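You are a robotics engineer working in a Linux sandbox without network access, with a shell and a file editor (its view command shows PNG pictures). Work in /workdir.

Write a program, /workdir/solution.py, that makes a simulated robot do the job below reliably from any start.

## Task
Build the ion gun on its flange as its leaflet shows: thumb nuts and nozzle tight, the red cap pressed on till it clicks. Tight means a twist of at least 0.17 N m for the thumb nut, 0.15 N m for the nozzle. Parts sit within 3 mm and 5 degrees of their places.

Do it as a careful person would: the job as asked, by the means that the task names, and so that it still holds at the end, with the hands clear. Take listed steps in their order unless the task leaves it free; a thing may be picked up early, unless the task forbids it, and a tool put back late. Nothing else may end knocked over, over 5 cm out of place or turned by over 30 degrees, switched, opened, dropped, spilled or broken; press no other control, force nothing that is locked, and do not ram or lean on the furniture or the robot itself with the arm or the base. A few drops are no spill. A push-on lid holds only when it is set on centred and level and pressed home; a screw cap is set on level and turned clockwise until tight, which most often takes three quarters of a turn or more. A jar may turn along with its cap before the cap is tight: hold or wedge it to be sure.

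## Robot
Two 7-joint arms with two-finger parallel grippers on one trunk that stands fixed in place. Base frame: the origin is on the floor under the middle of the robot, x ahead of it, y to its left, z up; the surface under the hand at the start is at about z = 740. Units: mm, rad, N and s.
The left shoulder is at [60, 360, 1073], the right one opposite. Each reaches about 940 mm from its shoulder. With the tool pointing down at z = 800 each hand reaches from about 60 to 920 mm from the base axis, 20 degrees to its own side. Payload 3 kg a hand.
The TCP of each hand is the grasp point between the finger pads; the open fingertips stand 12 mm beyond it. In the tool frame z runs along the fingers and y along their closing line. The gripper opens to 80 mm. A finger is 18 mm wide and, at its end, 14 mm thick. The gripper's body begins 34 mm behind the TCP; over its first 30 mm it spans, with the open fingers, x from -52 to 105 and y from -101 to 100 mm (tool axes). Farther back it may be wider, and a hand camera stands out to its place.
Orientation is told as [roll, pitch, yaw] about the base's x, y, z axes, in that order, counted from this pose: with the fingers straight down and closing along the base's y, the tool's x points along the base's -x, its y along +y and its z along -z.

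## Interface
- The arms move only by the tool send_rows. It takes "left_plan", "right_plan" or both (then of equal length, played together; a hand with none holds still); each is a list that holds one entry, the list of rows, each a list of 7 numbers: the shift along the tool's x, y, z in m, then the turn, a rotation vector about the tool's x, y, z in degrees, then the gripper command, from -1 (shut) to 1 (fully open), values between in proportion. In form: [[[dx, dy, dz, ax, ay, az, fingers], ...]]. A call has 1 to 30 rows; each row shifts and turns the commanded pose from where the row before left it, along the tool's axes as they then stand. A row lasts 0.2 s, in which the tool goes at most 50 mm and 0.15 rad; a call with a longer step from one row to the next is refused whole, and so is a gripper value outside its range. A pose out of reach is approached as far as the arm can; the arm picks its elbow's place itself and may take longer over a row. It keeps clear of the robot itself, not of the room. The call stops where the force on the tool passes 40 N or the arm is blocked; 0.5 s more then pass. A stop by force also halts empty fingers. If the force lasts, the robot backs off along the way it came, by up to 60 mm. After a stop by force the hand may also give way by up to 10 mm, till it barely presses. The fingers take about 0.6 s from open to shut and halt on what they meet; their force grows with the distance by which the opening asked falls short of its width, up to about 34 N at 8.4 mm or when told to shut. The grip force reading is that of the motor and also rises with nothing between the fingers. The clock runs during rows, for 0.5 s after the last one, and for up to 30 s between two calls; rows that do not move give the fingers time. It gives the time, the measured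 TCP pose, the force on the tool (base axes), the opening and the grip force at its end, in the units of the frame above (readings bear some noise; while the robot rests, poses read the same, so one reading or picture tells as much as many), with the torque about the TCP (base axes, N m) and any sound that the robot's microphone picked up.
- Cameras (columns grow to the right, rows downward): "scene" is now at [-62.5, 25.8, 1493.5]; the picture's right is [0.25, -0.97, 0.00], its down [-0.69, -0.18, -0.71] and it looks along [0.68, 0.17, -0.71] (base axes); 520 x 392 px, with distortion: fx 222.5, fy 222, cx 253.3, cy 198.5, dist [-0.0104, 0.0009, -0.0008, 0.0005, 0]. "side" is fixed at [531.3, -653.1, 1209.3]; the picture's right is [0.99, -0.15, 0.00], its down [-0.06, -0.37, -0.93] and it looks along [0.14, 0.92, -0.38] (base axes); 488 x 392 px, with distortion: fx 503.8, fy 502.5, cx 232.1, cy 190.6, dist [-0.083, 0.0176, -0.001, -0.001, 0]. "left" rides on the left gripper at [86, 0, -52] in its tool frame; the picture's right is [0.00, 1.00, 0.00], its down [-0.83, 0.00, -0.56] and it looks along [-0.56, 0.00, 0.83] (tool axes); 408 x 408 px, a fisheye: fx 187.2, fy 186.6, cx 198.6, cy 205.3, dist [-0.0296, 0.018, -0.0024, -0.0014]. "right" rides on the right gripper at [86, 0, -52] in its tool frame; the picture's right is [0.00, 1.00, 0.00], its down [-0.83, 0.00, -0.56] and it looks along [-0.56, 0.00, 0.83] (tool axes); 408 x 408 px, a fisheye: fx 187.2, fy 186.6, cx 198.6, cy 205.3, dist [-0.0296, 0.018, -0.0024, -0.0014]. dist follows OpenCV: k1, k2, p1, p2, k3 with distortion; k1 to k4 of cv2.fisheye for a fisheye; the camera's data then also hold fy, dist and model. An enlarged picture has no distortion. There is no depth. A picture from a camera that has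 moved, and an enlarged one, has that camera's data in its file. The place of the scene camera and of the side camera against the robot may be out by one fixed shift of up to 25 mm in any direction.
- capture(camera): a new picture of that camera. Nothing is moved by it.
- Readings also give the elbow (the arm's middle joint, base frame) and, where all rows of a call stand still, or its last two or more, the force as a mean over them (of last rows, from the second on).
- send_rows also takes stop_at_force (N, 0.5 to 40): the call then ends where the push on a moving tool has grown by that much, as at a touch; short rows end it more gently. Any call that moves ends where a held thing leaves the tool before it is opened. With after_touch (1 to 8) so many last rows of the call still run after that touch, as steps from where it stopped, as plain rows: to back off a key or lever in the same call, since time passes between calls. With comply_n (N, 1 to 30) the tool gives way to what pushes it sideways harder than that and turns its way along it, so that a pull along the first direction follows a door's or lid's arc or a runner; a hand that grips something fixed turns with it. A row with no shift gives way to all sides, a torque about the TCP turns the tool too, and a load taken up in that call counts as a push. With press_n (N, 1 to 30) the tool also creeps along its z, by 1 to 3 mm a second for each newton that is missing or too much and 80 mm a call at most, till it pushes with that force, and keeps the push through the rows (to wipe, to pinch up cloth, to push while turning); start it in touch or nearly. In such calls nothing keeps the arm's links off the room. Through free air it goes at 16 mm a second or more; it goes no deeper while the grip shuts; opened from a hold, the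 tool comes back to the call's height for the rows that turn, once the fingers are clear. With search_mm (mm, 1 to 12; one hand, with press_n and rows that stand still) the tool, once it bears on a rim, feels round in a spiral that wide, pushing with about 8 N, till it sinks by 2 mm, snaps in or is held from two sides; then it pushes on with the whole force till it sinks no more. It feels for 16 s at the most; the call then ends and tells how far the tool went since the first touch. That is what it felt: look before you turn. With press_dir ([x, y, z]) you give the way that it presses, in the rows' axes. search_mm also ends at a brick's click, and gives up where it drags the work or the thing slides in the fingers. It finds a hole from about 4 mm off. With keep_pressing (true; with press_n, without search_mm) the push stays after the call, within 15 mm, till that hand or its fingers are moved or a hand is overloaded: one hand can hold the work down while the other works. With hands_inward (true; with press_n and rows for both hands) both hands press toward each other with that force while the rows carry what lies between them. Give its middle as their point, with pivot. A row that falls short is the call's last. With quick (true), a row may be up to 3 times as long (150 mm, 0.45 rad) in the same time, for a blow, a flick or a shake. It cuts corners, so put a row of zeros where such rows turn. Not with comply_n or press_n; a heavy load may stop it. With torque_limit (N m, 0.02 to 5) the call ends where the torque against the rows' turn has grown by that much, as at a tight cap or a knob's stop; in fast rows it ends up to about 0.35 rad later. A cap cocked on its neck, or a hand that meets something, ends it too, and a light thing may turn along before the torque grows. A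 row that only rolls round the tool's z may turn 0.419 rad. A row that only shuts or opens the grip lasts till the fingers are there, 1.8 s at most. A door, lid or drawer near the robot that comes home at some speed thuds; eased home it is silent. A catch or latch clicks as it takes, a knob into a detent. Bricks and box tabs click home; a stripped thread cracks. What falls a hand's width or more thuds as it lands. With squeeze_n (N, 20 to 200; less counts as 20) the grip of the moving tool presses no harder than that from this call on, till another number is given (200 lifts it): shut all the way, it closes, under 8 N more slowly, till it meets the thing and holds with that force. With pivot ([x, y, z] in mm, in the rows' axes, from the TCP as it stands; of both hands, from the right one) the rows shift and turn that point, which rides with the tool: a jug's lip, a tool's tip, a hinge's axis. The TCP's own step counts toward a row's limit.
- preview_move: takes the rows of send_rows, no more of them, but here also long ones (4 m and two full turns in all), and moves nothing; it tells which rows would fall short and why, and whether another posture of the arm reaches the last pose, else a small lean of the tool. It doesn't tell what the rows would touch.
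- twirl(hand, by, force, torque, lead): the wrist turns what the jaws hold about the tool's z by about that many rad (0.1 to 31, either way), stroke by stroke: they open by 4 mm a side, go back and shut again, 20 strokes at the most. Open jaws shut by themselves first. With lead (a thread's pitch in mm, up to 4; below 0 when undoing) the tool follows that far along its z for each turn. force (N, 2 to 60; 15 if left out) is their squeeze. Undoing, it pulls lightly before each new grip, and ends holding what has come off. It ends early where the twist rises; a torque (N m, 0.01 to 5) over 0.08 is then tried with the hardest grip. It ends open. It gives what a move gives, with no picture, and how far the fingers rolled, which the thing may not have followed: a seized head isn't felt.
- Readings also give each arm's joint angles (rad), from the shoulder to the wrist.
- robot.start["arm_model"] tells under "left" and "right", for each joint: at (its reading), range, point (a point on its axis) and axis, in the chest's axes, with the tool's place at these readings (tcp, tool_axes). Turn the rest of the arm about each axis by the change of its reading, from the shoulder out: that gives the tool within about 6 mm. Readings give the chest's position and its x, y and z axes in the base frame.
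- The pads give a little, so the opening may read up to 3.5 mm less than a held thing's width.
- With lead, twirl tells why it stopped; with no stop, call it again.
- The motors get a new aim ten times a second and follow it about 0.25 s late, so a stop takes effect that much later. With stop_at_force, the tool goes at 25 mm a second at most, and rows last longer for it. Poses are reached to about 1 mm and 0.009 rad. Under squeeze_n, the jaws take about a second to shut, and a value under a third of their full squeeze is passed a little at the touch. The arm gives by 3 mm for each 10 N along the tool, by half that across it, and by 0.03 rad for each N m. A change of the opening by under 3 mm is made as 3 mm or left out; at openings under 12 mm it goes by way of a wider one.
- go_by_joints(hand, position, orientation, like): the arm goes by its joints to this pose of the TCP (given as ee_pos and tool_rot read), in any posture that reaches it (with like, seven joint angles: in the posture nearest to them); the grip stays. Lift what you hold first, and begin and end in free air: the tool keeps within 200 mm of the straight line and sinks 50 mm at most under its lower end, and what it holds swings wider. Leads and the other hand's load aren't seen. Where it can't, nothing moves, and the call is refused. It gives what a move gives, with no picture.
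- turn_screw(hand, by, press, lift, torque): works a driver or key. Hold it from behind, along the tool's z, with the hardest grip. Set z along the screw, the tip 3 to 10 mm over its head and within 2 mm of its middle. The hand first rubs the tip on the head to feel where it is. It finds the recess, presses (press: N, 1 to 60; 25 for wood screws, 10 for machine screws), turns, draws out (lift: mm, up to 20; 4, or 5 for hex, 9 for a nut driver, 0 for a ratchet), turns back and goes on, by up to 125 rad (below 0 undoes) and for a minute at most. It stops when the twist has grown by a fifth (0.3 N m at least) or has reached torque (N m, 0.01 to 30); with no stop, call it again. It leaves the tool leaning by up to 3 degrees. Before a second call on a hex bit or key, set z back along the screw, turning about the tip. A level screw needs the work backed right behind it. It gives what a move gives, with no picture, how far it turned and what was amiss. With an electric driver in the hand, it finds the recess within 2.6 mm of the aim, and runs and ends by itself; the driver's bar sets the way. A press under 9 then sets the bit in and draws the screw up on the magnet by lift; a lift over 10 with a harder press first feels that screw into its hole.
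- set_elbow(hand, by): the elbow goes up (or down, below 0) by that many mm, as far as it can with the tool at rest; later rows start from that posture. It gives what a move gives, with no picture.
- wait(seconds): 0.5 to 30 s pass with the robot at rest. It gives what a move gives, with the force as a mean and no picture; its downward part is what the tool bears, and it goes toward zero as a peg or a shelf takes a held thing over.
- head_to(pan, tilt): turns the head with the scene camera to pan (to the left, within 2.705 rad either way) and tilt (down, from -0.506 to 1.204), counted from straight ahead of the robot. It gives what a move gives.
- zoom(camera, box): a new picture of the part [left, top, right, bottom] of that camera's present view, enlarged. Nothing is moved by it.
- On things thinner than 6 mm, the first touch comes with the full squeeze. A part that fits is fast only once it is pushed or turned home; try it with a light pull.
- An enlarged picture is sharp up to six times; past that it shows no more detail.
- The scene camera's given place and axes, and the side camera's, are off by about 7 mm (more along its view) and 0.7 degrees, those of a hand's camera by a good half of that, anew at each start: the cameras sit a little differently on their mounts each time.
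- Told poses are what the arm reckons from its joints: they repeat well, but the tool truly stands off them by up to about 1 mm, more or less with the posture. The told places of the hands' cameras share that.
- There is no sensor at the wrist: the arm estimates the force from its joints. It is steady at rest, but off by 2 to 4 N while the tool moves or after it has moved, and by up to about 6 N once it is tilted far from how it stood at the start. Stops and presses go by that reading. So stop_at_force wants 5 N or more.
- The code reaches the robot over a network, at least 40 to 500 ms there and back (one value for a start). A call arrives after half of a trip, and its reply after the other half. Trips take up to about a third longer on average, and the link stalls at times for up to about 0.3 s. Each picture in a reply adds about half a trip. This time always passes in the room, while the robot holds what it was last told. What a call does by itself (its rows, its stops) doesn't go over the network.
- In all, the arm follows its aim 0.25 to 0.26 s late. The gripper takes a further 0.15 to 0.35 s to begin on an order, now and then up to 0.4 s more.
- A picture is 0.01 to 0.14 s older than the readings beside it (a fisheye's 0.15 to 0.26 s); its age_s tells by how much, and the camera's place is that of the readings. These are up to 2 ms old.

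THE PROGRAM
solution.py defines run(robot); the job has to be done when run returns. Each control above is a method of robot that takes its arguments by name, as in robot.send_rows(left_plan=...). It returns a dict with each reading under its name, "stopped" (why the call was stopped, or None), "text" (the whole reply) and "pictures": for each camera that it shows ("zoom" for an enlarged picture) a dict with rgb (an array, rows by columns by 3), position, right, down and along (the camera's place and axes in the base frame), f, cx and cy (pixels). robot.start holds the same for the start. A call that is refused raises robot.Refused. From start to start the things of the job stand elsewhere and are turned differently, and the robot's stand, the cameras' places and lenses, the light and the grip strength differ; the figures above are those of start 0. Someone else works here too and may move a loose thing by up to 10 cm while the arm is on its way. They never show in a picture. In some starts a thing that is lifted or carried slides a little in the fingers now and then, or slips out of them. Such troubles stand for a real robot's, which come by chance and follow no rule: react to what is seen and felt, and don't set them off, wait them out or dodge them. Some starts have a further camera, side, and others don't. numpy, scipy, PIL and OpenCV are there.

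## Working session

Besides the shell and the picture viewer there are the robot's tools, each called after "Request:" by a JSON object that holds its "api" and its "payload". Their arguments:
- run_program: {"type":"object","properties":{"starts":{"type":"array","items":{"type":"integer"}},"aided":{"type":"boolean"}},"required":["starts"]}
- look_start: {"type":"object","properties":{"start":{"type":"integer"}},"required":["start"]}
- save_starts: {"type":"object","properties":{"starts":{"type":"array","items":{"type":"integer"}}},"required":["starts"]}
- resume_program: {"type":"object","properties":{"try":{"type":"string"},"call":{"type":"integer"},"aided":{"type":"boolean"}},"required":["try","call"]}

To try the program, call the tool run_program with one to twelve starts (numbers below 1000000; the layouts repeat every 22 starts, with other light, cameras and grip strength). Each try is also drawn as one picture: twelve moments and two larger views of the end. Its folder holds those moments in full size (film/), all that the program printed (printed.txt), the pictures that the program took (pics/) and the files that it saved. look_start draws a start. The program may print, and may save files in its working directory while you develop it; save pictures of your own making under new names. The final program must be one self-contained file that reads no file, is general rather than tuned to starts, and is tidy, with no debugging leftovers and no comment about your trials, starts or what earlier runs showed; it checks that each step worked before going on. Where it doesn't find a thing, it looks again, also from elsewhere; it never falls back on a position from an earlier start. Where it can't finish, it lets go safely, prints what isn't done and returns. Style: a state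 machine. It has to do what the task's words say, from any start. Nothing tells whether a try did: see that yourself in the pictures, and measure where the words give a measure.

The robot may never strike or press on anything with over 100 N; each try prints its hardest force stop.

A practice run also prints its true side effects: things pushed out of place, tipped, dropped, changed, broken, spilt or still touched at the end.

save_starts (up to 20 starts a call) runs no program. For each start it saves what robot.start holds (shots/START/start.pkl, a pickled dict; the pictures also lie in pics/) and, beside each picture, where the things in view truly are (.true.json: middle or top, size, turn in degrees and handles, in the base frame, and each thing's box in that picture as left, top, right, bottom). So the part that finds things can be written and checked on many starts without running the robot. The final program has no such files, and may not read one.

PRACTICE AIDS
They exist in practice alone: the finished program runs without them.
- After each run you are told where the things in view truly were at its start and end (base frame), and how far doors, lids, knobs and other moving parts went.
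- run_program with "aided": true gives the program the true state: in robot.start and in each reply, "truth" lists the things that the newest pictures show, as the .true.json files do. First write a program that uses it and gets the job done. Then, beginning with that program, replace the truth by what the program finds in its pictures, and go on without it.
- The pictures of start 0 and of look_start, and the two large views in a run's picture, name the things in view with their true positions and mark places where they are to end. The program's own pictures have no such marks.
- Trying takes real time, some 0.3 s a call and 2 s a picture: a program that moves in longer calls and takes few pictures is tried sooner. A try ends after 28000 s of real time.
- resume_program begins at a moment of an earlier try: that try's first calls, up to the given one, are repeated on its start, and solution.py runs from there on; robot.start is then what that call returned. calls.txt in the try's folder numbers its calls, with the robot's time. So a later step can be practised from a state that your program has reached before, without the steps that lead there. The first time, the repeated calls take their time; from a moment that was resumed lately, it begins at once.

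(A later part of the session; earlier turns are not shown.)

Request:
{"api": "run_program", "payload": {"starts": [28,29,31,32,34,35,37,38,40,41]}}

```text
start 28: the program ran to its end; ended at 1586 s after 1052 calls; force stops 0; side effects: none; picture: runs/026_start28/film.png
truly, at the start (base frame, mm): ring magnet middle [610.0, 274.0, 757.0], turned -66.0 degrees; cathode middle [598.0, 225.0, 757.0], turned -167.0 degrees; long spacer middle [601.0, 16.0, 764.0], turned -16.0 degrees; long spacer middle [574.0, -138.0, 764.0], turned -44.0 degrees; long spacer middle [818.0, -166.0, 764.0], turned -116.0 degrees; anode plate middle [688.0, 228.0, 759.0], turned -108.0 degrees; medium spacer middle [568.0, 13.0, 748.0], turned 164.0 degrees; medium spacer middle [545.0, -242.0, 748.0], turned -52.0 degrees; extractor plate middle [805.0, 249.0, 758.0], turned -95.0 degrees; short spacer middle [698.0, -324.0, 746.0], turned -175.0 degrees; short spacer middle [554.0, -301.0, 746.0], turned 147.0 degrees; front plate middle [790.0, 130.0, 758.0], turned -95.0 degrees; aperture insert middle [676.0, 350.0, 748.0], turned -178.0 degrees; thumb nut middle [645.0, -175.0, 762.0], turned -124.0 degrees; thumb nut middle [639.0, -287.0, 762.0], turned 159.0 degrees; thumb nut middle [845.0, -337.0, 750.0], turned 175.0 degrees
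truly, at the end (base frame, mm): ring magnet middle [711.0, 11.0, 775.0], turned -39.0 degrees; cathode middle [711.0, 11.0, 785.0], turned -144.0 degrees; long spacer middle [695.0, 46.0, 782.0], turned -15.0 degrees; long spacer middle [749.0, 7.0, 782.0], turned -50.0 degrees; long spacer middle [689.0, -20.0, 782.0], turned -123.0 degrees; anode plate middle [720.0, 9.0, 801.0], turned -96.0 degrees; medium spacer middle [689.0, -20.0, 804.0], turned 70.0 degrees; medium spacer middle [695.0, 45.0, 804.0], turned -84.0 degrees; extractor plate middle [720.0, 9.0, 819.0], turned -96.0 degrees; short spacer middle [689.0, -20.0, 821.0], turned -142.0 degrees; short spacer middle [696.0, 45.0, 821.0], turned 141.0 degrees; front plate middle [720.0, 10.0, 834.0], turned -96.0 degrees; aperture insert middle [711.0, 11.0, 842.0], turned 137.0 degrees; thumb nut middle [749.0, 7.0, 840.0], turned -164.0 degrees; thumb nut middle [695.0, 46.0, 840.0], turned 118.0 degrees; thumb nut middle [688.0, -20.0, 840.0], turned -115.0 degrees
Setback: the right hand was stopped: stopped in row 3 (right hand): the held thing left the tool; the commanded pose is now the measured one
The thumb nut has slipped out of the fingers.
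The ion gun is built.
left 0

start 29: the program ran to its end; ended at 1699 s after 1262 calls; force stops 0; side effects: none; picture: runs/026_start29/film.png
truly, at the start (base frame, mm): ring magnet middle [554.0, 44.0, 754.0], turned 107.0 degrees; cathode middle [647.0, 331.0, 757.0], turned 62.0 degrees; long spacer middle [543.0, -27.0, 746.0], turned 98.0 degrees; long spacer middle [687.0, 270.0, 764.0], turned 131.0 degrees; long spacer middle [782.0, -55.0, 764.0], turned -176.0 degrees; anode plate middle [541.0, 412.0, 756.0], turned 45.0 degrees; medium spacer middle [597.0, 70.0, 760.0], turned 164.0 degrees; medium spacer middle [577.0, 233.0, 760.0], turned 135.0 degrees; medium spacer middle [867.0, -70.0, 748.0], turned -20.0 degrees; extractor plate middle [757.0, 358.0, 758.0], turned -88.0 degrees; short spacer middle [593.0, -201.0, 758.0], turned -115.0 degrees; short spacer middle [679.0, -163.0, 758.0], turned -153.0 degrees; front plate middle [757.0, 238.0, 758.0], turned -88.0 degrees; aperture insert middle [539.0, 149.0, 747.0], turned -71.0 degrees; thumb nut middle [783.0, -219.0, 750.0], turned 135.0 degrees; thumb nut middle [605.0, -94.0, 762.0], turned 19.0 degrees
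truly, at the end (base frame, mm): ring magnet middle [692.0, 110.0, 775.0], turned 150.0 degrees; cathode middle [692.0, 110.0, 785.0], turned 67.0 degrees; long spacer middle [673.0, 76.0, 782.0], turned -110.0 degrees; long spacer middle [672.0, 142.0, 782.0], turned 133.0 degrees; long spacer middle [730.0, 110.0, 782.0], turned -176.0 degrees; anode plate middle [687.0, 119.0, 801.0], turned 31.0 degrees; medium spacer middle [730.0, 110.0, 804.0], turned 165.0 degrees; medium spacer middle [672.0, 142.0, 804.0], turned 136.0 degrees; medium spacer middle [673.0, 76.0, 804.0], turned -65.0 degrees; extractor plate middle [702.0, 110.0, 818.0], turned -89.0 degrees; short spacer middle [673.0, 77.0, 821.0], turned -100.0 degrees; short spacer middle [730.0, 110.0, 821.0], turned -125.0 degrees; short spacer middle [672.0, 143.0, 821.0], turned -44.0 degrees; front plate middle [701.0, 111.0, 834.0], turned -89.0 degrees; aperture insert middle [692.0, 110.0, 842.0], turned -132.0 degrees; thumb nut middle [672.0, 143.0, 840.0], turned 87.0 degrees
Setback: the left hand was stopped: stopped in row 3 (left hand): the held thing left the tool; the commanded pose is now the measured one
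The ring magnet has slipped out of the fingers.
Setback: the right hand was stopped: it fell short
Setback: the right hand was stopped: stopped in row 4 (right hand): the held thing left the tool; the commanded pose is now the measured one
The thumb nut has slipped out of the fingers.
Setback: the right hand was stopped: stopped in row 4 (right hand): the held thing left the tool; the commanded pose is now the measured one
The thumb nut has slipped out of the fingers.
Setback: the left hand was stopped: stopped in row 5 (left hand): the held thing left the tool; the commanded pose is now the measured one
The nozzle has slipped out of the fingers.
The ion gun is built.
left 0

start 31: the program ran to its end; ended at 1909 s after 1050 calls; force stops 0; side effects: none; picture: runs/026_start31/film.png
truly, at the start (base frame, mm): ring magnet middle [750.0, 219.0, 757.0], turned -146.0 degrees; cathode middle [740.0, 170.0, 757.0], turned -128.0 degrees; long spacer middle [611.0, -37.0, 752.0], turned 108.0 degrees; long spacer middle [651.0, -40.0, 764.0], turned 106.0 degrees; long spacer middle [833.0, -92.0, 764.0], turned -129.0 degrees; anode plate middle [630.0, 347.0, 759.0], turned 172.0 degrees; medium spacer middle [606.0, 215.0, 748.0], turned 127.0 degrees; medium spacer middle [623.0, 143.0, 760.0], turned -5.0 degrees; medium spacer middle [889.0, -81.0, 760.0], turned 127.0 degrees; extractor plate middle [828.0, 310.0, 758.0], turned -89.0 degrees; short spacer middle [798.0, -116.0, 758.0], turned 130.0 degrees; short spacer middle [709.0, -153.0, 758.0], turned -131.0 degrees; short spacer middle [840.0, -259.0, 746.0], turned 83.0 degrees; front plate middle [825.0, 190.0, 758.0], turned -89.0 degrees; aperture insert middle [609.0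, 268.0, 747.0], turned -117.0 degrees; thumb nut middle [708.0, -215.0, 762.0], turned 161.0 degrees
truly, at the end (base frame, mm): ring magnet middle [757.0, 64.0, 775.0], turned -161.0 degrees; cathode middle [757.0, 65.0, 785.0], turned -129.0 degrees; long spacer middle [738.0, 31.0, 782.0], turned 97.0 degrees; long spacer middle [738.0, 97.0, 782.0], turned 120.0 degrees; long spacer middle [794.0, 64.0, 782.0], turned -101.0 degrees; anode plate middle [752.0, 56.0, 801.0], turned 149.0 degrees; medium spacer middle [738.0, 32.0, 804.0], turned 167.0 degrees; medium spacer middle [795.0, 64.0, 804.0], turned -64.0 degrees; medium spacer middle [738.0, 98.0, 804.0], turned 57.0 degrees; extractor plate middle [766.0, 64.0, 819.0], turned -91.0 degrees; short spacer middle [738.0, 97.0, 821.0], turned 174.0 degrees; short spacer middle [794.0, 64.0, 821.0], turned 166.0 degrees; short spacer middle [737.0, 32.0, 821.0], turned 89.0 degrees; front plate middle [767.0, 64.0, 834.0], turned -91.0 degrees; aperture insert middle [757.0, 65.0, 842.0], turned -179.0 degrees; thumb nut middle [795.0, 64.0, 840.0], turned 53.0 degrees
Setback: the short spacer is not seen where it was
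The ion gun is built.
left 0

start 32: the program ran to its end; ended at 1413 s after 932 calls; force stops 0; side effects: none; picture: runs/026_start32/film.png
truly, at the start (base frame, mm): ring magnet middle [700.0, 88.0, 757.0], turned -176.0 degrees; cathode middle [575.0, 23.0, 757.0], turned -169.0 degrees; long spacer middle [652.0, 129.0, 764.0], turned 21.0 degrees; long spacer middle [602.0, -143.0, 764.0], turned -109.0 degrees; long spacer middle [798.0, -196.0, 764.0], turned -22.0 degrees; anode plate middle [606.0, 255.0, 759.0], turned 165.0 degrees; medium spacer middle [604.0, 104.0, 760.0], turned 134.0 degrees; medium spacer middle [638.0, -179.0, 760.0], turned -14.0 degrees; medium spacer middle [839.0, -233.0, 748.0], turned -4.0 degrees; extractor plate middle [798.0, 205.0, 758.0], turned -96.0 degrees; short spacer middle [718.0, -310.0, 758.0], turned 7.0 degrees; short spacer middle [735.0, -211.0, 758.0], turned 109.0 degrees; short spacer middle [602.0, -243.0, 758.0], turned -80.0 degrees; front plate middle [780.0, 86.0, 758.0], turned -96.0 degrees; aperture insert middle [546.0, 183.0, 747.0], turned -157.0 degrees; thumb nut middle [577.0, -358.0, 750.0], turned -138.0 degrees
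truly, at the end (base frame, mm): ring magnet middle [698.0, -31.0, 775.0], turned -168.0 degrees; cathode middle [697.0, -30.0, 785.0], turned -176.0 degrees; long spacer middle [683.0, 4.0, 782.0], turned 37.0 degrees; long spacer middle [736.0, -36.0, 782.0], turned -117.0 degrees; long spacer middle [674.0, -61.0, 782.0], turned -28.0 degrees; anode plate middle [692.0, -38.0, 801.0], turned 143.0 degrees; medium spacer middle [683.0, 4.0, 804.0], turned 127.0 degrees; medium spacer middle [735.0, -36.0, 804.0], turned -22.0 degrees; medium spacer middle [675.0, -61.0, 804.0], turned 21.0 degrees; extractor plate middle [707.0, -32.0, 819.0], turned -97.0 degrees; short spacer middle [735.0, -36.0, 821.0], turned 31.0 degrees; short spacer middle [683.0, 5.0, 821.0], turned 102.0 degrees; short spacer middle [675.0, -61.0, 821.0], turned -80.0 degrees; front plate middle [708.0, -32.0, 834.0], turned -98.0 degrees; aperture insert middle [698.0, -31.0, 842.0], turned -123.0 degrees; thumb nut middle [735.0, -36.0, 840.0], turned 136.0 degrees
Setback: the short spacer is not seen where it was
The ion gun is built.
left 0

start 34: the program ran to its end; ended at 1519 s after 1014 calls; force stops 0; side effects: none; picture: runs/026_start34/film.png
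truly, at the start (base frame, mm): ring magnet middle [598.0, 158.0, 753.0], turned 84.0 degrees; cathode middle [743.0, 383.0, 757.0], turned -160.0 degrees; long spacer middle [688.0, 174.0, 764.0], turned 21.0 degrees; long spacer middle [612.0, 202.0, 764.0], turned -37.0 degrees; long spacer middle [875.0, -99.0, 752.0], turned 118.0 degrees; anode plate middle [662.0, 414.0, 758.0], turned -76.0 degrees; medium spacer middle [581.0, 48.0, 748.0], turned 10.0 degrees; medium spacer middle [595.0, -38.0, 760.0], turned 110.0 degrees; medium spacer middle [785.0, -103.0, 760.0], turned 54.0 degrees; extractor plate middle [834.0, 325.0, 758.0], turned -96.0 degrees; short spacer middle [591.0, -91.0, 758.0], turned -172.0 degrees; short spacer middle [685.0, -86.0, 758.0], turned -42.0 degrees; short spacer middle [747.0, -198.0, 758.0], turned -134.0 degrees; front plate middle [817.0, 206.0, 758.0], turned -96.0 degrees; aperture insert middle [761.0, 289.0, 759.0], turned 105.0 degrees; thumb nut middle [816.0, -239.0, 750.0], turned -167.0 degrees
truly, at the end (base frame, mm): ring magnet middle [734.0, 90.0, 775.0], turned 98.0 degrees; cathode middle [734.0, 89.0, 785.0], turned -168.0 degrees; long spacer middle [772.0, 85.0, 782.0], turned 13.0 degrees; long spacer middle [719.0, 125.0, 782.0], turned -45.0 degrees; long spacer middle [711.0, 59.0, 782.0], turned 11.0 degrees; anode plate middle [743.0, 89.0, 801.0], turned -97.0 degrees; medium spacer middle [711.0, 60.0, 804.0], turned 31.0 degrees; medium spacer middle [719.0, 125.0, 804.0], turned 108.0 degrees; medium spacer middle [772.0, 85.0, 804.0], turned 67.0 degrees; extractor plate middle [743.0, 88.0, 818.0], turned -98.0 degrees; short spacer middle [711.0, 60.0, 821.0], turned -176.0 degrees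; short spacer middle [720.0, 125.0, 821.0], turned 25.0 degrees; short spacer middle [771.0, 85.0, 821.0], turned -169.0 degrees; front plate middle [744.0, 89.0, 834.0], turned -97.0 degrees; aperture insert middle [734.0, 90.0, 842.0], turned 98.0 degrees; thumb nut middle [711.0, 59.0, 840.0], turned 168.0 degrees
The ion gun is built.
left 0

start 35: the program ran to its end; ended at 1640 s after 1053 calls; force stops 0; side effects: none; picture: runs/026_start35/film.png
truly, at the start (base frame, mm): ring magnet middle [772.0, 375.0, 745.0], turned -98.0 degrees; cathode middle [641.0, 373.0, 745.0], turned -142.0 degrees; long spacer middle [620.0, -19.0, 764.0], turned -108.0 degrees; long spacer middle [569.0, -174.0, 752.0], turned 17.0 degrees; long spacer middle [804.0, -58.0, 764.0], turned -92.0 degrees; anode plate middle [663.0, 242.0, 759.0], turned 113.0 degrees; medium spacer middle [608.0, -120.0, 760.0], turned 13.0 degrees; medium spacer middle [768.0, -114.0, 760.0], turned 58.0 degrees; medium spacer middle [802.0, -106.0, 760.0], turned -92.0 degrees; extractor plate middle [804.0, 293.0, 758.0], turned -92.0 degrees; short spacer middle [874.0, -265.0, 746.0], turned -81.0 degrees; short spacer middle [777.0, -161.0, 758.0], turned 121.0 degrees; short spacer middle [827.0, -176.0, 758.0], turned -60.0 degrees; front plate middle [795.0, 173.0, 758.0], turned -92.0 degrees; aperture insert middle [586.0, 310.0, 747.0], turned 17.0 degrees; thumb nut middle [671.0, -208.0, 762.0], turned 123.0 degrees
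truly, at the end (base frame, mm): ring magnet middle [722.0, 50.0, 775.0], turned -71.0 degrees; cathode middle [722.0, 50.0, 785.0], turned -102.0 degrees; long spacer middle [759.0, 48.0, 782.0], turned -102.0 degrees; long spacer middle [704.0, 84.0, 782.0], turned 14.0 degrees; long spacer middle [700.0, 18.0, 782.0], turned -106.0 degrees; anode plate middle [716.0, 42.0, 801.0], turned 147.0 degrees; medium spacer middle [759.0, 48.0, 804.0], turned 9.0 degrees; medium spacer middle [704.0, 84.0, 804.0], turned 40.0 degrees; medium spacer middle [701.0, 18.0, 804.0], turned -79.0 degrees; extractor plate middle [731.0, 49.0, 819.0], turned -93.0 degrees; short spacer middle [700.0, 18.0, 821.0], turned -124.0 degrees; short spacer middle [759.0, 48.0, 821.0], turned 44.0 degrees; short spacer middle [704.0, 84.0, 821.0], turned -63.0 degrees; front plate middle [731.0, 50.0, 834.0], turned -93.0 degrees; aperture insert middle [722.0, 50.0, 842.0], turned -48.0 degrees; thumb nut middle [759.0, 48.0, 840.0], turned 23.0 degrees
Setback: the red cap did not go on
Setback: the red cap did not go on
The ion gun is built.
left 0

start 37: the program ran to its end; ended at 1832 s after 1113 calls; force stops 0; side effects: none; picture: runs/026_start37/film.png
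truly, at the start (base frame, mm): ring magnet middle [534.0, 398.0, 753.0], turned -132.0 degrees; cathode middle [628.0, -2.0, 757.0], turned -8.0 degrees; long spacer middle [543.0, 214.0, 752.0], turned 131.0 degrees; long spacer middle [545.0, 98.0, 746.0], turned -84.0 degrees; long spacer middle [866.0, -11.0, 752.0], turned 0.0 degrees; anode plate middle [562.0, 306.0, 759.0], turned -153.0 degrees; medium spacer middle [613.0, 162.0, 760.0], turned -103.0 degrees; medium spacer middle [629.0, 35.0, 760.0], turned -10.0 degrees; medium spacer middle [844.0, -48.0, 760.0], turned -4.0 degrees; extractor plate middle [754.0, 375.0, 758.0], turned -84.0 degrees; short spacer middle [863.0, -236.0, 746.0], turned -20.0 degrees; short spacer middle [766.0, -227.0, 746.0], turned -72.0 degrees; short spacer middle [699.0, -262.0, 746.0], turned -125.0 degrees; front plate middle [761.0, 255.0, 758.0], turned -84.0 degrees; aperture insert middle [646.0, 284.0, 759.0], turned -106.0 degrees; thumb nut middle [630.0, -229.0, 750.0], turned 155.0 degrees
truly, at the end (base frame, mm): ring magnet middle [704.0, 124.0, 775.0], turned 145.0 degrees; cathode middle [704.0, 124.0, 785.0], turned 42.0 degrees; long spacer middle [742.0, 127.0, 782.0], turned 136.0 degrees; long spacer middle [687.0, 90.0, 782.0], turned 49.0 degrees; long spacer middle [682.0, 155.0, 782.0], turned -7.0 degrees; anode plate middle [700.0, 115.0, 801.0], turned 155.0 degrees; medium spacer middle [688.0, 90.0, 804.0], turned -143.0 degrees; medium spacer middle [741.0, 127.0, 804.0], turned -60.0 degrees; medium spacer middle [683.0, 155.0, 804.0], turned 24.0 degrees; extractor plate middle [714.0, 125.0, 818.0], turned -86.0 degrees; short spacer middle [687.0, 90.0, 821.0], turned 22.0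 degrees; short spacer middle [682.0, 155.0, 821.0], turned -88.0 degrees; short spacer middle [742.0, 126.0, 821.0], turned -139.0 degrees; front plate middle [714.0, 124.0, 834.0], turned -85.0 degrees; aperture insert middle [704.0, 123.0, 842.0], turned -87.0 degrees; thumb nut middle [688.0, 90.0, 840.0], turned 120.0 degrees
The ion gun is built.
left 0

start 38: the program ran to its end; ended at 2182 s after 1195 calls; force stops 0; side effects: none; picture: runs/026_start38/film.png
truly, at the start (base frame, mm): ring magnet middle [609.0, 231.0, 745.0], turned 27.0 degrees; cathode middle [740.0, 157.0, 757.0], turned -162.0 degrees; long spacer middle [584.0, 75.0, 746.0], turned 82.0 degrees; long spacer middle [580.0, -74.0, 752.0], turned 82.0 degrees; long spacer middle [813.0, -67.0, 764.0], turned -96.0 degrees; anode plate middle [706.0, 362.0, 760.0], turned 128.0 degrees; medium spacer middle [659.0, 79.0, 760.0], turned -150.0 degrees; medium spacer middle [596.0, -41.0, 760.0], turned -89.0 degrees; medium spacer middle [887.0, -126.0, 748.0], turned 176.0 degrees; extractor plate middle [841.0, 282.0, 758.0], turned -96.0 degrees; short spacer middle [673.0, -195.0, 758.0], turned -32.0 degrees; short spacer middle [759.0, -337.0, 746.0], turned -45.0 degrees; short spacer middle [582.0, -324.0, 746.0], turned 102.0 degrees; front plate middle [823.0, 163.0, 758.0], turned -96.0 degrees; aperture insert middle [839.0, 387.0, 747.0], turned 95.0 degrees; thumb nut middle [675.0, -307.0, 750.0], turned 94.0 degrees
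truly, at the end (base frame, mm): ring magnet middle [739.0, 46.0, 775.0], turned -41.0 degrees; cathode middle [740.0, 46.0, 785.0], turned 175.0 degrees; long spacer middle [717.0, 17.0, 782.0], turned -82.0 degrees; long spacer middle [725.0, 81.0, 782.0], turned 95.0 degrees; long spacer middle [777.0, 41.0, 782.0], turned -113.0 degrees; anode plate middle [734.0, 40.0, 801.0], turned 142.0 degrees; medium spacer middle [777.0, 42.0, 804.0], turned -158.0 degrees; medium spacer middle [726.0, 82.0, 804.0], turned -82.0 degrees; medium spacer middle [716.0, 17.0, 804.0], turned 130.0 degrees; extractor plate middle [749.0, 46.0, 819.0], turned -98.0 degrees; short spacer middle [777.0, 42.0, 821.0], turned -80.0 degrees; short spacer middle [716.0, 16.0, 821.0], turned -52.0 degrees; short spacer middle [725.0, 81.0, 821.0], turned 94.0 degrees; front plate middle [749.0, 45.0, 834.0], turned -98.0 degrees; aperture insert middle [756.0, 190.0, 759.0], turned 42.0 degrees; thumb nut middle [777.0, 41.0, 840.0], turned 44.0 degrees
left 3

start 40: the program ran to its end; ended at 1692 s after 1194 calls; force stops 0; side effects: none; picture: runs/026_start40/film.png
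truly, at the start (base frame, mm): ring magnet middle [595.0, 50.0, 757.0], turned 164.0 degrees; cathode middle [568.0, -42.0, 749.0], turned 84.0 degrees; long spacer middle [592.0, 162.0, 752.0], turned -35.0 degrees; long spacer middle [679.0, -70.0, 764.0], turned -123.0 degrees; long spacer middle [843.0, -80.0, 764.0], turned 115.0 degrees; anode plate middle [701.0, 370.0, 759.0], turned 24.0 degrees; medium spacer middle [709.0, -61.0, 760.0], turned -103.0 degrees; medium spacer middle [659.0, 15.0, 760.0], turned 103.0 degrees; medium spacer middle [799.0, -78.0, 760.0], turned -96.0 degrees; extractor plate middle [830.0, 319.0, 758.0], turned -96.0 degrees; short spacer middle [840.0, -148.0, 758.0], turned 18.0 degrees; short spacer middle [734.0, -246.0, 746.0], turned -154.0 degrees; short spacer middle [714.0, -97.0, 758.0], turned -59.0 degrees; front plate middle [813.0, 200.0, 758.0], turned -96.0 degrees; aperture insert middle [591.0, 207.0, 747.0], turned -160.0 degrees; thumb nut middle [797.0, -273.0, 750.0], turned -130.0 degrees
truly, at the end (base frame, mm): ring magnet middle [730.0, 83.0, 775.0], turned 157.0 degrees; cathode middle [730.0, 83.0, 785.0], turned -171.0 degrees; long spacer middle [767.0, 78.0, 782.0], turned -44.0 degrees; long spacer middle [716.0, 118.0, 782.0], turned -109.0 degrees; long spacer middle [707.0, 52.0, 782.0], turned 98.0 degrees; anode plate middle [727.0, 92.0, 801.0], turned 23.0 degrees; medium spacer middle [768.0, 78.0, 804.0], turned -95.0 degrees; medium spacer middle [716.0, 118.0, 804.0], turned 111.0 degrees; medium spacer middle [707.0, 52.0, 804.0], turned -101.0 degrees; extractor plate middle [740.0, 82.0, 819.0], turned -97.0 degrees; short spacer middle [707.0, 52.0, 821.0], turned -44.0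 degrees; short spacer middle [715.0, 118.0, 821.0], turned 145.0 degrees; short spacer middle [767.0, 78.0, 821.0], turned -88.0 degrees; front plate middle [739.0, 82.0, 834.0], turned -97.0 degrees; aperture insert middle [730.0, 84.0, 842.0], turned 158.0 degrees; thumb nut middle [707.0, 53.0, 840.0], turned -170.0 degrees
Setback: the aperture insert is not seen where it was
The red cap is not home yet.
The ion gun is built.
left 0

start 41: the program ran to its end; ended at 1444 s after 1085 calls; force stops 0; side effects: none; picture: runs/026_start41/film.png
truly, at the start (base frame, mm): ring magnet middle [666.0, 240.0, 757.0], turned 33.0 degrees; cathode middle [555.0, -37.0, 745.0], turned 32.0 degrees; long spacer middle [630.0, 55.0, 764.0], turned -9.0 degrees; long spacer middle [565.0, 11.0, 752.0], turned -176.0 degrees; long spacer middle [794.0, 23.0, 764.0], turned -89.0 degrees; anode plate middle [661.0, 415.0, 759.0], turned -171.0 degrees; medium spacer middle [566.0, -98.0, 748.0], turned -86.0 degrees; medium spacer middle [664.0, 301.0, 760.0], turned -9.0 degrees; medium spacer middle [838.0, -27.0, 760.0], turned 121.0 degrees; extractor plate middle [778.0, 373.0, 758.0], turned -89.0 degrees; short spacer middle [598.0, -102.0, 758.0], turned 141.0 degrees; short spacer middle [680.0, -268.0, 746.0], turned 174.0 degrees; short spacer middle [691.0, -190.0, 746.0], turned 43.0 degrees; front plate middle [775.0, 253.0, 758.0], turned -89.0 degrees; aperture insert middle [598.0, 342.0, 759.0], turned 110.0 degrees; thumb nut middle [737.0, -226.0, 750.0], turned -3.0 degrees
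truly, at the end (base frame, mm): ring magnet middle [706.0, 128.0, 775.0], turned 31.0 degrees; cathode middle [707.0, 128.0, 785.0], turned -133.0 degrees; long spacer middle [687.0, 160.0, 782.0], turned -11.0 degrees; long spacer middle [688.0, 94.0, 782.0], turned -178.0 degrees; long spacer middle [744.0, 127.0, 782.0], turned -101.0 degrees; anode plate middle [702.0, 120.0, 801.0], turned 150.0 degrees; medium spacer middle [688.0, 160.0, 804.0], turned 18.0 degrees; medium spacer middle [744.0, 127.0, 804.0], turned -23.0 degrees; medium spacer middle [688.0, 94.0, 804.0], turned 122.0 degrees; extractor plate middle [717.0, 127.0, 818.0], turned -90.0 degrees; short spacer middle [744.0, 127.0, 821.0], turned 141.0 degrees; short spacer middle [687.0, 160.0, 821.0], turned -142.0 degrees; short spacer middle [688.0, 94.0, 821.0], turned 12.0 degrees; front plate middle [716.0, 127.0, 834.0], turned -90.0 degrees; aperture insert middle [706.0, 127.0, 842.0], turned 111.0 degrees; thumb nut middle [688.0, 160.0, 840.0], turned -36.0 degrees
The ion gun is built.
left 0
```

```bash
cd /workdir; n=$(grep -n "Fitted: thumb nut" runs/026_start38/dev.txt | tail -1 | cut -d: -f1); tail -n +$n runs/026_start38/dev.txt | cut -c1-200 | grep -v "bare\|confirm" | head -120
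```

```text
Fitted: thumb nut
[932 t1545 r] inspect cpu 161 wall 3982 
    saw aperture insert [839.3 387.7 747.2] tilt 180 sc 94 m 0.81
[943 t1561 l] decide cpu 162 wall 4004 
    plan left aperture insert take y-96 p0 gap 25.9 put [756. 190. 767.] y-150 p0 left 1 held [ 0.    0.01 -0.87]
[944 t1561 l] take cpu 176 wall 4035 
[951 t1589 l] set_down cpu 176 wall 4053 
[959 t1601 l] inspect cpu 177 wall 4073 
    saw aperture insert [755.8 190.7 758.9] tilt 180 sc 87 m 0.82
[968 t1612 l] decide cpu 178 wall 4088 
    plan left nozzle take y24 p0 gap 35.0 put [706. 280. 783.] y30 p0 left 0 held [-0.   -0.   30.32]
[969 t1612 l] take cpu 230 wall 4171 
[976 t1654 l] set_down cpu 230 wall 4192 
[984 t1665 l] inspect cpu 230 wall 4215 
    saw nozzle [705.9 280.3 769.8] tilt 0 sc 92 m 0.70
[993 t1676 l] decide cpu 232 wall 4231 
    plan left nozzle take y-141 p0 gap 35.0 put [706. 280. 783.] y-120 p0 left 0 held [-0.    0.   30.39]
[994 t1676 l] take cpu 282 wall 4310 
[1001 t1717 l] set_down cpu 282 wall 4332 
[1009 t1729 l] inspect cpu 282 wall 4352 
    saw nozzle [705.9 279.7 769.8] tilt 0 sc 114 m 0.71
[1018 t1738 l] decide cpu 284 wall 4365 
    plan left nozzle take y-51 p0 gap 35.0 put [706. 280. 783.] y-60 p-0 left 0 held [ 0.    0.   30.35]
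[1019 t1738 l] take cpu 320 wall 4427 
[1026 t1780 l] set_down cpu 320 wall 4446 
[1034 t1791 l] inspect cpu 320 wall 4463 
    saw nozzle [705.9 280.2 769.9] tilt 0 sc 121 m 0.77
[1043 t1801 l] decide cpu 323 wall 4478 
    plan left nozzle take y29 p0 gap 35.0 put [706. 280. 783.] y30 p0 left 0 held [-0.    0.   30.24]
[1044 t1801 l] take cpu 364 wall 4549 
[1051 t1842 l] set_down cpu 364 wall 4569 
[1059 t1853 l] inspect cpu 364 wall 4589 
    saw nozzle [705.5 280.5 769.8] tilt 0 sc 93 m 0.71
[1068 t1864 l] decide cpu 367 wall 4605 
    plan left nozzle take y-141 p0 gap 35.0 put [706. 280. 783.] y-120 p0 left 0 held [-0.    0.   30.34]
[1069 t1864 l] take cpu 420 wall 4683 
[1076 t1905 l] set_down cpu 420 wall 4699 
[1084 t1917 l] inspect cpu 421 wall 4720 
    saw nozzle [706.1 279.8 769.8] tilt 0 sc 113 m 0.71
[1093 t1926 l] decide cpu 423 wall 4735 
    plan left nozzle take y-51 p0 gap 35.0 put [706. 280. 783.] y-60 p0 left 0 held [-0.    0.   30.38]
[1094 t1926 l] take cpu 464 wall 4804 
[1101 t1968 l] set_down cpu 464 wall 4821 
[1109 t1979 l] inspect cpu 464 wall 4839 
    saw nozzle [705.8 280.  769.9] tilt 0 sc 123 m 0.78
[1118 t1988 l] decide cpu 467 wall 4851 
    plan left nozzle take y30 p0 gap 35.0 put [706. 280. 783.] y30 p0 left 0 held [-0.   -0.   30.24]
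[1119 t1988 l] take cpu 508 wall 4915 
[1126 t2030 l] set_down cpu 508 wall 4931 
[1134 t2041 l] inspect cpu 508 wall 4944 
    saw nozzle [705.3 279.6 769.8] tilt 0 sc 91 m 0.70
[1143 t2051 l] decide cpu 510 wall 4959 
    plan left nozzle take y-141 p0 gap 35.0 put [706. 280. 783.] y-120 p-0 left 0 held [ 0.    0.   30.34]
[1144 t2051 l] take cpu 561 wall 5037 
[1151 t2093 l] set_down cpu 561 wall 5058 
[1159 t2104 l] inspect cpu 561 wall 5078 
    saw nozzle [706.2 280.3 769.9] tilt 0 sc 112 m 0.71
[1168 t2114 l] decide cpu 563 wall 5095 
    plan left nozzle take y-51 p0 gap 35.0 put [706. 280. 783.] y-60 p0 left 0 held [-0.    0.   30.25]
[1169 t2114 l] take cpu 601 wall 5158 
[1176 t2155 l] set_down cpu 601 wall 5178 
[1184 t2166 l] inspect cpu 602 wall 5194 
    saw nozzle [705.9 279.4 769.8] tilt 0 sc 119 m 0.76
[1193 t2176 l] decide cpu 604 wall 5207 
[1193 t2176 l] finish cpu 604 wall 5207 
Not done: aperture insert
Not done: nozzle
Not done: red cap
```

```bash
cd /workdir; cat src/f_plan.py
```

```text
# --------------------------------------------------------------------------- planning

LOOK_HEIGHT = 115.0     # of the TCP over the flange, where the empty hand clears the finished gun


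def viewpoints(hand, bench, point, distances):
    """Poses within reach from which the hand's camera sees the point."""
    poses = []
    for yaw, pitch, off, distance in product(np.arange(-180, 106, 15) * DEG * hand.outward, (-0.45, -0.2, 0.05, 0.3),
                                             (-0.55, -0.2, 0.15), distances):
        rot = tool_rot(yaw, pitch)
        ray = rot @ CAMERA.rot @ (0, np.sin(off), np.cos(off))
        pose = Pose(point - distance * ray - rot @ CAMERA.pos, yaw, pitch)
        if ray[2] < -0.6 and pose.pos[2] > bench.flange.pos[2] + LOOK_HEIGHT and hand.strain(pose) < 0.8:
            poses.append(pose)
    return poses


def telling_viewpoints(hand, bench, count):
    """The viewpoints of the flange that together tell most about how the camera sits on its mount."""
    poses = viewpoints(hand, bench, bench.flange.pos, (190, 250, 330))
    marks, slopes = FLANGE.points[::16], []
    for pose in poses:
        view = View(np.zeros((1, 1)), pose.frame @ CAMERA, 1000, (0, 0))
        moved = [view.project(misplaced(bench.flange, step, view)(marks)) for step in np.diag(MOUNT_LEEWAY) * 1e-3]
        slope = (np.array(moved) - view.project(bench.flange(marks))).reshape(len(moved), -1) * 1e3
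        slopes.append(slope @ slope.T)
    chosen, known = [], np.eye(len(MOUNT_LEEWAY))
    while poses and len(chosen) < count:
        best = np.argmax([np.linalg.slogdet(known + slope)[1] for slope in slopes])
        chosen.append(poses.pop(best))
        known = known + slopes.pop(best)
    return sorted(chosen, key=lambda pose: -pose.yaw * hand.outward)


def spread_views(hand, bench, point, radius, count, distance=175):
    """Views of the point, past the gun and from well apart, with little turning of the wrist."""
    poses = [pose for pose in viewpoints(hand, bench, point, (distance, 1.35 * distance))
             if np.linalg.norm((point - bench.flange.pos)[:2]) < 60
             or not GUN.hides(bench.flange.local(point[None]), bench.flange.local(pose.frame(CAMERA.pos)))[0]]
    rays = np.array([point - pose.frame(CAMERA.pos) for pose in poses]).reshape(-1, 3)
    yaws = np.array([pose.yaw for pose in poses])
    merit = -np.array([0.2 * abs(pose.pitch) + 0.2 * hand.strain(pose) for pose in poses])
    merit -= np.linalg.norm(rays, axis=1) / 400 + np.abs(unit(rays)[:, 2] + 0.8)
    views, apart = [], np.full(len(poses), 0.75)
    for _ in range(min(len(poses), count + 8)):
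        best = np.argmax(merit + apart - 0.15 * np.abs(yaws - hand.pose.yaw))
        merit[best] = -np.inf
        path = hand.route(poses[best], bench.flange.pos[2] + LOOK_HEIGHT)
        if path:
            hand.move(*path)
            views.append(hand.look(point, radius))
            apart = np.minimum(apart, np.linalg.norm(unit(rays) - unit(rays[best]), axis=1))
        else:
            merit -= 0.5 * (np.abs(yaws - yaws[best]) < 0.3)
        if len(views) == count:
            break
    return views


def clearance(frame, boxes, points):
    """The distance from the boxes, which ride on the frame, to the nearest point; 30 at the most."""
    local = frame.local(points)
    local = local[((local > boxes[:, :3].min(0) - 30) & (local < boxes[:, 3:].max(0) + 30)).all(1)][:, None]
    beyond = np.maximum(boxes[:, :3] - local, local - boxes[:, 3:]).astype(np.float32)
    return float((np.linalg.norm(np.maximum(beyond, 0), axis=2) + np.minimum(beyond.max(2), 0)).min(initial=30))


def room(bench, pose, gap, points, own=None, lifts=(0, 12)):
    """How clear of the points the hand stays as it comes down to the pose; 0 if it meets the floor or `own`."""
    frame, boxes = pose.frame, gripper_boxes(gap)
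    corners = frame(box_corners(boxes).reshape(-1, 3))
    if (corners[:, 2] - bench.floor(corners)).min() < 0.9 or (own is not None and clearance(frame, boxes, own) < 0.7):
        return 0.0
    points, least = points[points[:, 2] > corners[:, 2].min() - 6], np.inf
    for lift in lifts:
        if least > 0:
            least = min(least, clearance(frame.shifted(lift * UP), boxes, points))
    return least


def pinch(point, yaw, pitch, tip, offset=0.0):
    """The pose with the pads' middle `offset` past the point and their lowest corner at the height `tip`."""
    middle = np.r_[point[:2], tip + 9 * (np.cos(pitch) + abs(np.sin(pitch)))] + polar(offset, yaw)
    return Pose(middle - 3 * tool_rot(yaw, pitch)[:, 2], yaw, pitch)


def squared(kind, held):
    """A part's frame in the tool once the fingers have shut on its sides."""
    middle = kind.shape.middle
    return nudged(held, middle, -held(middle) * (0, 1, 0), np.cross(held.axis, unit(held.axis * (1, 0, 1))))


def upright_pitch(held):
    return float(np.arctan2(held.axis[0], -held.axis[2]))


def upright_at(held, foot, yaw):
    """The pose that holds the part upright with its foot at this place."""
    pitch = upright_pitch(held)
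    return Pose(foot - tool_rot(yaw, pitch) @ held.pos, yaw, pitch)


@dataclass(eq=False)
class Plan:
    """How to take a thing, and where to bring it: to its seat, or to a free spot if it has none."""
    hand: Hand
    thing: Thing
    take: Pose
    held: Frame         # the thing in the tool's frame
    width: float        # of the thing between the fingers
    gap: float          # to which the fingers open round it
    cost: float
    put: Pose = None
    seat: Seat = None
    by_sides: bool = True
    turns_left: int = 0     # quarter turns until the thing stands upright, once it is put down


ENOUGH_ROOM = 1.2
SLACKS, LET_GO = (9.0, 5.0), 5.0    # by which the fingers open wider than a part: to take it, and at its seat
PITCHES = np.array([-33, -22, -10, 0, 15, 32, 38, 43, 48]) * DEG


def tight(clear):
    return 6 / max(clear, 0.1)


def effort(strain):
    return 2 * strain + 6 * strain ** 20


def roomy_gap(bench, pose, width, points, own):
    """The opening with which the hand best gets round a thing, and the cost of that; (None, inf) if it can't."""
    for slack in SLACKS:
        clear = room(bench, pose, width + slack, points, own)
        if clear > ENOUGH_ROOM:
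            return width + slack, tight(clear) + 0.6 * (SLACKS[0] - slack)
    return None, np.inf


def fitting_plans(hands, bench, thing, seat):
    """The ways to bring an upright part straight to its seat, best first."""
    kind, plans = thing.kind, []
    if thing.frame.tilt > 7 * DEG:
        return plans
    width, own = 2 * kind.grip[0], thing.skin
    around, gun = bench.obstacles(thing.middle, thing), bench.obstacles(bench.flange.pos, thing)
    for rank, (tip, pitch, offset) in enumerate(product(seat.tips, np.array(seat.pitches) * DEG, seat.offsets)):
        if len(plans) > 60 and rank >= len(seat.offsets) * len(seat.pitches):
            break
        grip = pinch(np.zeros(3), 0, pitch, tip, offset).frame.inverse()
        foot = bench.flange(np.r_[seat.at, max(seat.home, seat.lowest - tip)])
        takes, puts = [], []
        for step in range(24):
            for hand in hands:
                for yaw in hand.yaws(bench.flange.heading + step * 15 * DEG):
                    put = upright_at(grip, foot, yaw)
                    strain = max(hand.strain(put), hand.strain(put.at_height(bench.travel_z)))
                    if strain < 0.98:
                        puts.append((hand, step, put, strain))
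                for yaw in hand.yaws(thing.frame.heading * kind.plate + step * 15 * DEG):
                    lean = np.arctan2(thing.frame.axis @ polar(1, yaw), thing.frame.axis[2])
                    middle = tool_rot(yaw, pitch + lean) @ grip(kind.shape.middle)
                    take = Pose(thing.middle - middle, yaw, pitch + lean)
                    if hand.strain(take) < 0.95:
                        takes.append((hand, step, take, hand.strain(take)))
        at_seat = {step: room(bench, put, width + LET_GO, gun, lifts=range(0, 90, 10))
                   for step, put in {step: put for _, step, put, _ in puts}.items()}
        if max(at_seat.values(), default=0) <= ENOUGH_ROOM:
            continue
        at_thing = {step: roomy_gap(bench, take, width, around, own)
                    for step, take in {step: take for _, step, take, _ in takes}.items()}
        for hand, step, take, strain in takes:
            gap, cost = at_thing[step]
            ends = [(tight(at_seat[end]) + effort(far) + 0.3 * abs(put.yaw - take.yaw), put)
                    for other, end, put, far in puts
                    if other is hand and at_seat[end] > ENOUGH_ROOM and not (kind.plate and (end - step) % 8)]
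            if gap and ends:
                more, put = min(ends, key=lambda end: end[0])
                cost += more + effort(strain) + 0.25 * rank + 0.3 * abs(offset) + hand.pose.apart(take) / 500
                plans.append(Plan(hand, thing, take, squared(kind, take.frame.inverse() @ thing.frame), width, gap,
                                  cost, put, seat))
    return sorted(plans, key=lambda plan: plan.cost)


def setting_down(kind, held):
    """The pitch at which to set a held part down, the cost of that, and the quarter turns that are then left to do.

    The part is stood upright if the wrist gets near enough to that, else laid on its side,
    from where the next hold stands it up.
    """
    upright = upright_pitch(held)
    goals = [(upright, 0), (upright + np.pi, 0 if kind.either_way else 2), (upright + np.pi / 2, 1),
             (upright - np.pi / 2, 1)]
    options = []
    for goal, left in goals[:1] if kind.plate else goals:
        pitch = np.clip(wrap(goal), PITCHES[0], PITCHES[-1])
        short = abs(wrap(goal) - pitch) / DEG
        options.append((pitch, 12 * left + (short / 7) ** 2 + abs(pitch) + 100 * (short > 18), left))
    return min(options, key=lambda option: option[1])


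def side_grip(thing, take):
    """(pose, thing in the tool, width, cost) of a grip on the thing's band; None if the pads miss too much of it."""
    radius, bottom, top = thing.kind.grip
    held = take.frame.inverse() @ thing.frame
    x, _, z = held(np.outer(np.linspace(bottom, top, 41), UP)).T
    contact = ((np.abs(x) < 8.2) & (z > -5.2) & (z < 11.2)).mean() * (top - bottom)
    if contact < 4.5:
        return None
    return take, squared(thing.kind, held), 2 * radius, 20 * abs(held.axis[1]) + 0.8 * max(0, 9 - contact)


def any_grip(thing, take):
    """The same for a grip on whatever lies between the pads; None if that tapers, so that it would be squeezed out."""
    points = take.frame.local(thing.frame(thing.kind.shape.fine_skin))
    depth = 9 - np.abs(points[:, ::2] - (0, 3)).max(1)
    inner, between, outer = (points[depth > margin] for margin in (1.5, 0, -1.5))
    if len(inner) < 40 or (taper := np.ptp(outer[:, 1]) - np.ptp(inner[:, 1])) > 1.8:
        return None
    low, high = between[:, 1].min(), between[:, 1].max()
    near, far = (between[np.abs(between[:, 1] - end) < 0.6].mean(0) for end in (low, high))
    askew, off_centre = np.arccos(unit(far - near)[1]), np.linalg.norm((near + far)[::2] / 2 - (0, 3))
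    take = take.shifted(take.frame.rot[:, 1] * (low + high) / 2)
    return take, take.frame.inverse() @ thing.frame, high - low, 3 + 3 * taper + 20 * askew + 0.7 * off_centre


def holds(hands, bench, thing, anyhow):
    """The ways to take a thing in order to set it down better, without regard to what stands round it.

    It is taken by its sides or its ends, or else `anyhow`. Each way's `put` is meant for a spot at the origin.
    """
    kind, frame = thing.kind, thing.frame
    band = frame(np.mean(kind.grip[1:]) * UP)
    lying = np.arctan2(frame.axis[1], frame.axis[0])
    yaws = np.r_[lying, lying + np.pi, bench.kit.heading + np.arange(24) * 15 * DEG]
    ways = [(yaw, any_grip if anyhow else side_grip, band) for yaw in yaws
            if anyhow or abs(frame.axis @ polar(1, yaw + np.pi / 2)) < 0.14]
    if abs(frame.tilt - np.pi / 2) < 20 * DEG:
        ways += [(lying + quarter, any_grip, thing.middle) for quarter in (np.pi / 2, -np.pi / 2)]
    floor = bench.floor(thing.middle[None])[0]
    tips = [tip for tip in floor + np.arange(-10.5, 24, 2.4) if bench.table_z + 1 < tip < thing.skin[:, 2].max() - 3]
    plans = []
    for (yaw, gripped, point), pitch in product(ways, PITCHES):
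        arms = [(hand, way) for hand in hands for way in hand.yaws(yaw) if hand.strain(Pose(point, way, pitch)) < 1.3]
        for offset, tip in product((0, 3, -3, 6, -6, 9, -9) + (11.5, -11.5) * anyhow, tips if arms else ()):
            grip = gripped(thing, pinch(point, yaw, pitch, tip, offset))
            if not grip:
                continue
            take, held, width, cost = grip
            put_pitch, more, left = setting_down(kind, held) if gripped is side_grip else (pitch, 12 + abs(pitch), 1)
            rot = tool_rot(0, put_pitch)
            lowest = (held(kind.shape.corners) @ rot[2]).min()
            drop = max(0.4, 1.6 + lowest - (GRIPPER_CORNERS @ rot[2]).min())
            if drop > 7 or more > 100:
                continue
            put = Pose(np.r_[-(rot @ held(kind.shape.middle))[:2], drop - lowest], 0, put_pitch)
            cost += more + 0.7 * drop + abs(pitch) + 0.02 * offset ** 2
            for hand, way in arms:
                pose = Pose(take.pos, way, pitch)
                if (strain := hand.strain(pose)) < 1:
                    total = cost + effort(strain) + hand.pose.apart(pose) / 500
                    plans.append(Plan(hand, thing, pose, held, width, 0, total, put, None, gripped is side_grip, left))
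    return sorted(plans, key=lambda plan: plan.cost)


def free_spots(bench, thing, mover, takers):
    """Places on the mat where the mover can set a thing down and one of the takers can get it, best first."""
    spots = bench.kit(grid(np.arange(-120, 121, 12), np.arange(-300, 301, 12), [-FLANGE_HEIGHT]).reshape(-1, 3))
    points = np.vstack([bench.kit(FITTINGS.skin)] + [other.skin for other in bench.loose if other is not thing])
    free = np.minimum(cKDTree(points[:, :2]).query(spots[:, :2])[0], depth_inside(bench.mat, spots) - 5)
    free -= thing.kind.shape.size
    from_gun = np.linalg.norm(spots - bench.flange.pos, axis=1)
    good, costs = (free > 6) & (from_gun > 105), []
    for spot, clear, away in zip(spots[good], free[good], from_gun[good]):
        pose = Pose(spot + 20 * UP)
        strain = max(mover.strain(pose), min(hand.strain(pose) for hand in takers))
        costs.append(150 / clear + 3 * effort(strain) + 0.15 * max(0, 135 - away) + spot[0] / 100
                     + np.linalg.norm(spot - thing.middle) / 300)
    chosen = []
    for spot in spots[good][np.argsort(costs)]:
        if len(chosen) < 8 and all(np.linalg.norm(spot - other) > 35 for other in chosen):
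            chosen.append(spot)
    return chosen


def at_rest(bench, kind, frame):
    """Where a part that is let go at this frame settles."""
    shape = kind.shape
    frame = nudged(frame, shape.middle, np.zeros(3), wrap(frame.tilt, np.pi / 2) * unit(np.cross(frame.axis, UP)))
    if kind.either_way and frame.axis[2] < -0.5:
        frame = Frame(frame.pos)
    return Thing(kind, frame.shifted((bench.floor(frame(shape.middle)) - frame(shape.corners)[:, 2].min()) * UP))


def strain_to_stand(hands, thing):
    """The least strain with which a hand can take a lying part so as to stand it up."""
    heading = np.arctan2(thing.frame.axis[1], thing.frame.axis[0])
    ways = [(heading, PITCHES[-1]), (heading + np.pi, PITCHES[0])]
    ways += [(yaw + np.pi, pitch) for yaw, pitch in ways if thing.kind.either_way]
    return min(hand.strain(Pose(thing.middle, way, pitch)) for yaw, pitch in ways for hand in hands
               for way in hand.yaws(yaw))


def placed(hands, bench, plan, spot):
    """The plan with the best pose over the spot for letting go, or None."""
    points, options = bench.obstacles(spot, plan.thing), []
    for yaw in np.arange(-210, 121, 30) * DEG * plan.hand.outward:
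        put = Pose(spot + turn_z(yaw) @ plan.put.pos, yaw, plan.put.pitch)
        strain = max(plan.hand.strain(put), plan.hand.strain(put.at_height(bench.travel_z)))
        if strain < 0.9 and (clear := room(bench, put, plan.width + 14, points)) > 4:
            if plan.turns_left == 1:
                strain += 2 * strain_to_stand(hands, at_rest(bench, plan.thing.kind, put.frame @ plan.held))
            options.append((3 * tight(clear) + 3 * strain + 0.3 * abs(yaw - plan.take.yaw), put))
    return replace(plan, put=min(options, key=lambda option: option[0])[1]) if options else None


def moving_plans(hands, bench, thing, fitters, turns_left=2, anyhow=False):
    """The ways to bring a thing to a free spot with no more than so many quarter turns left to do, best first."""
    around, own, plans = bench.obstacles(thing.middle, thing), thing.skin, []
    for plan in holds(hands, bench, thing, anyhow):
        if len(plans) > 5 and plan.cost > sorted(other.cost for other in plans)[5]:
            break
        if plan.turns_left <= turns_left:
            plan.gap, cost = roomy_gap(bench, plan.take, plan.width, around, own)
            plan.cost += cost
            plans += [plan] * bool(plan.gap)
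    plans = sorted(plans, key=lambda plan: plan.cost)[:6]
    spots = {(hand, left): free_spots(bench, thing, hand, hands if left else fitters)
             for hand, left in {(plan.hand, plan.turns_left) for plan in plans}}
    pairs = [(plan.cost + rank, plan, spot) for plan in plans
             for rank, spot in enumerate(spots[plan.hand, plan.turns_left])]
    return filter(None, (placed(hands, bench, *pair[1:]) for pair in sorted(pairs, key=lambda pair: pair[0])))


def plans_toward(hands, bench, thing, seat, turns_left=2):
    """The next steps that bring a thing to its seat, best first. A move counts if there is a way on from its end."""
    yield from fitting_plans(hands, bench, thing, seat)[:12]
    if turns_left < 0:
        return
    over_seat = Pose(bench.seated(seat, seat.home + 20).pos, 0, seat.pitches[0] * DEG)
    fitters = [hand for hand in hands if hand.strain(over_seat) <= max(0.95, min(h.strain(over_seat) for h in hands))]
    for plan in islice(moving_plans(hands, bench, thing, fitters, turns_left), 4 + 4 * turns_left):
        moved = at_rest(bench, thing.kind, plan.put.frame @ plan.held)
        if any(plans_toward(hands, bench.with_loose(thing, moved), moved, seat, plan.turns_left - 1)):
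            yield plan


def neighbours(bench, thing):
    near = sorted((other for other in bench.loose if other is not thing),
                  key=lambda other: np.linalg.norm(other.middle - thing.middle))
    return [other for other in near[:4] if np.linalg.norm(other.middle - thing.middle) < 130]


def pushing_poses(hands, bench, top):
    """(hand, pose) pairs in which the shut fingertips' lower edge bears on a point beside the plates, best first."""
    gun, boxes, options = bench.obstacles(top), gripper_boxes(0), []
    inward = np.arctan2(*(bench.flange.pos - top)[1::-1])
    for pitch, offset in product(np.array([-45, -41, -37, -33, 45, 50]) * DEG, (0, 1, 2, 3, 4)):
        yaw = inward + np.pi * (pitch > 0)
        edge = tool_rot(yaw, pitch) @ (-np.sign(pitch) * boxes[0, 3], 0, boxes[0, 5])
        pose = Pose(top - polar(offset, inward) - edge, yaw, pitch)
        if room(bench, pose, 0, gun, lifts=range(-3, 90, 4)) > ENOUGH_ROOM:
            poses = [(hand, Pose(pose.pos, way, pitch)) for hand in hands for way in hand.yaws(yaw)]
            options += [(offset + 3 * hand.strain(way) + hand.pose.apart(way) / 200, hand, way)
                        for hand, way in poses if hand.strain(way) < 1]
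    return [option[1:] for option in sorted(options, key=lambda option: option[0])]
```

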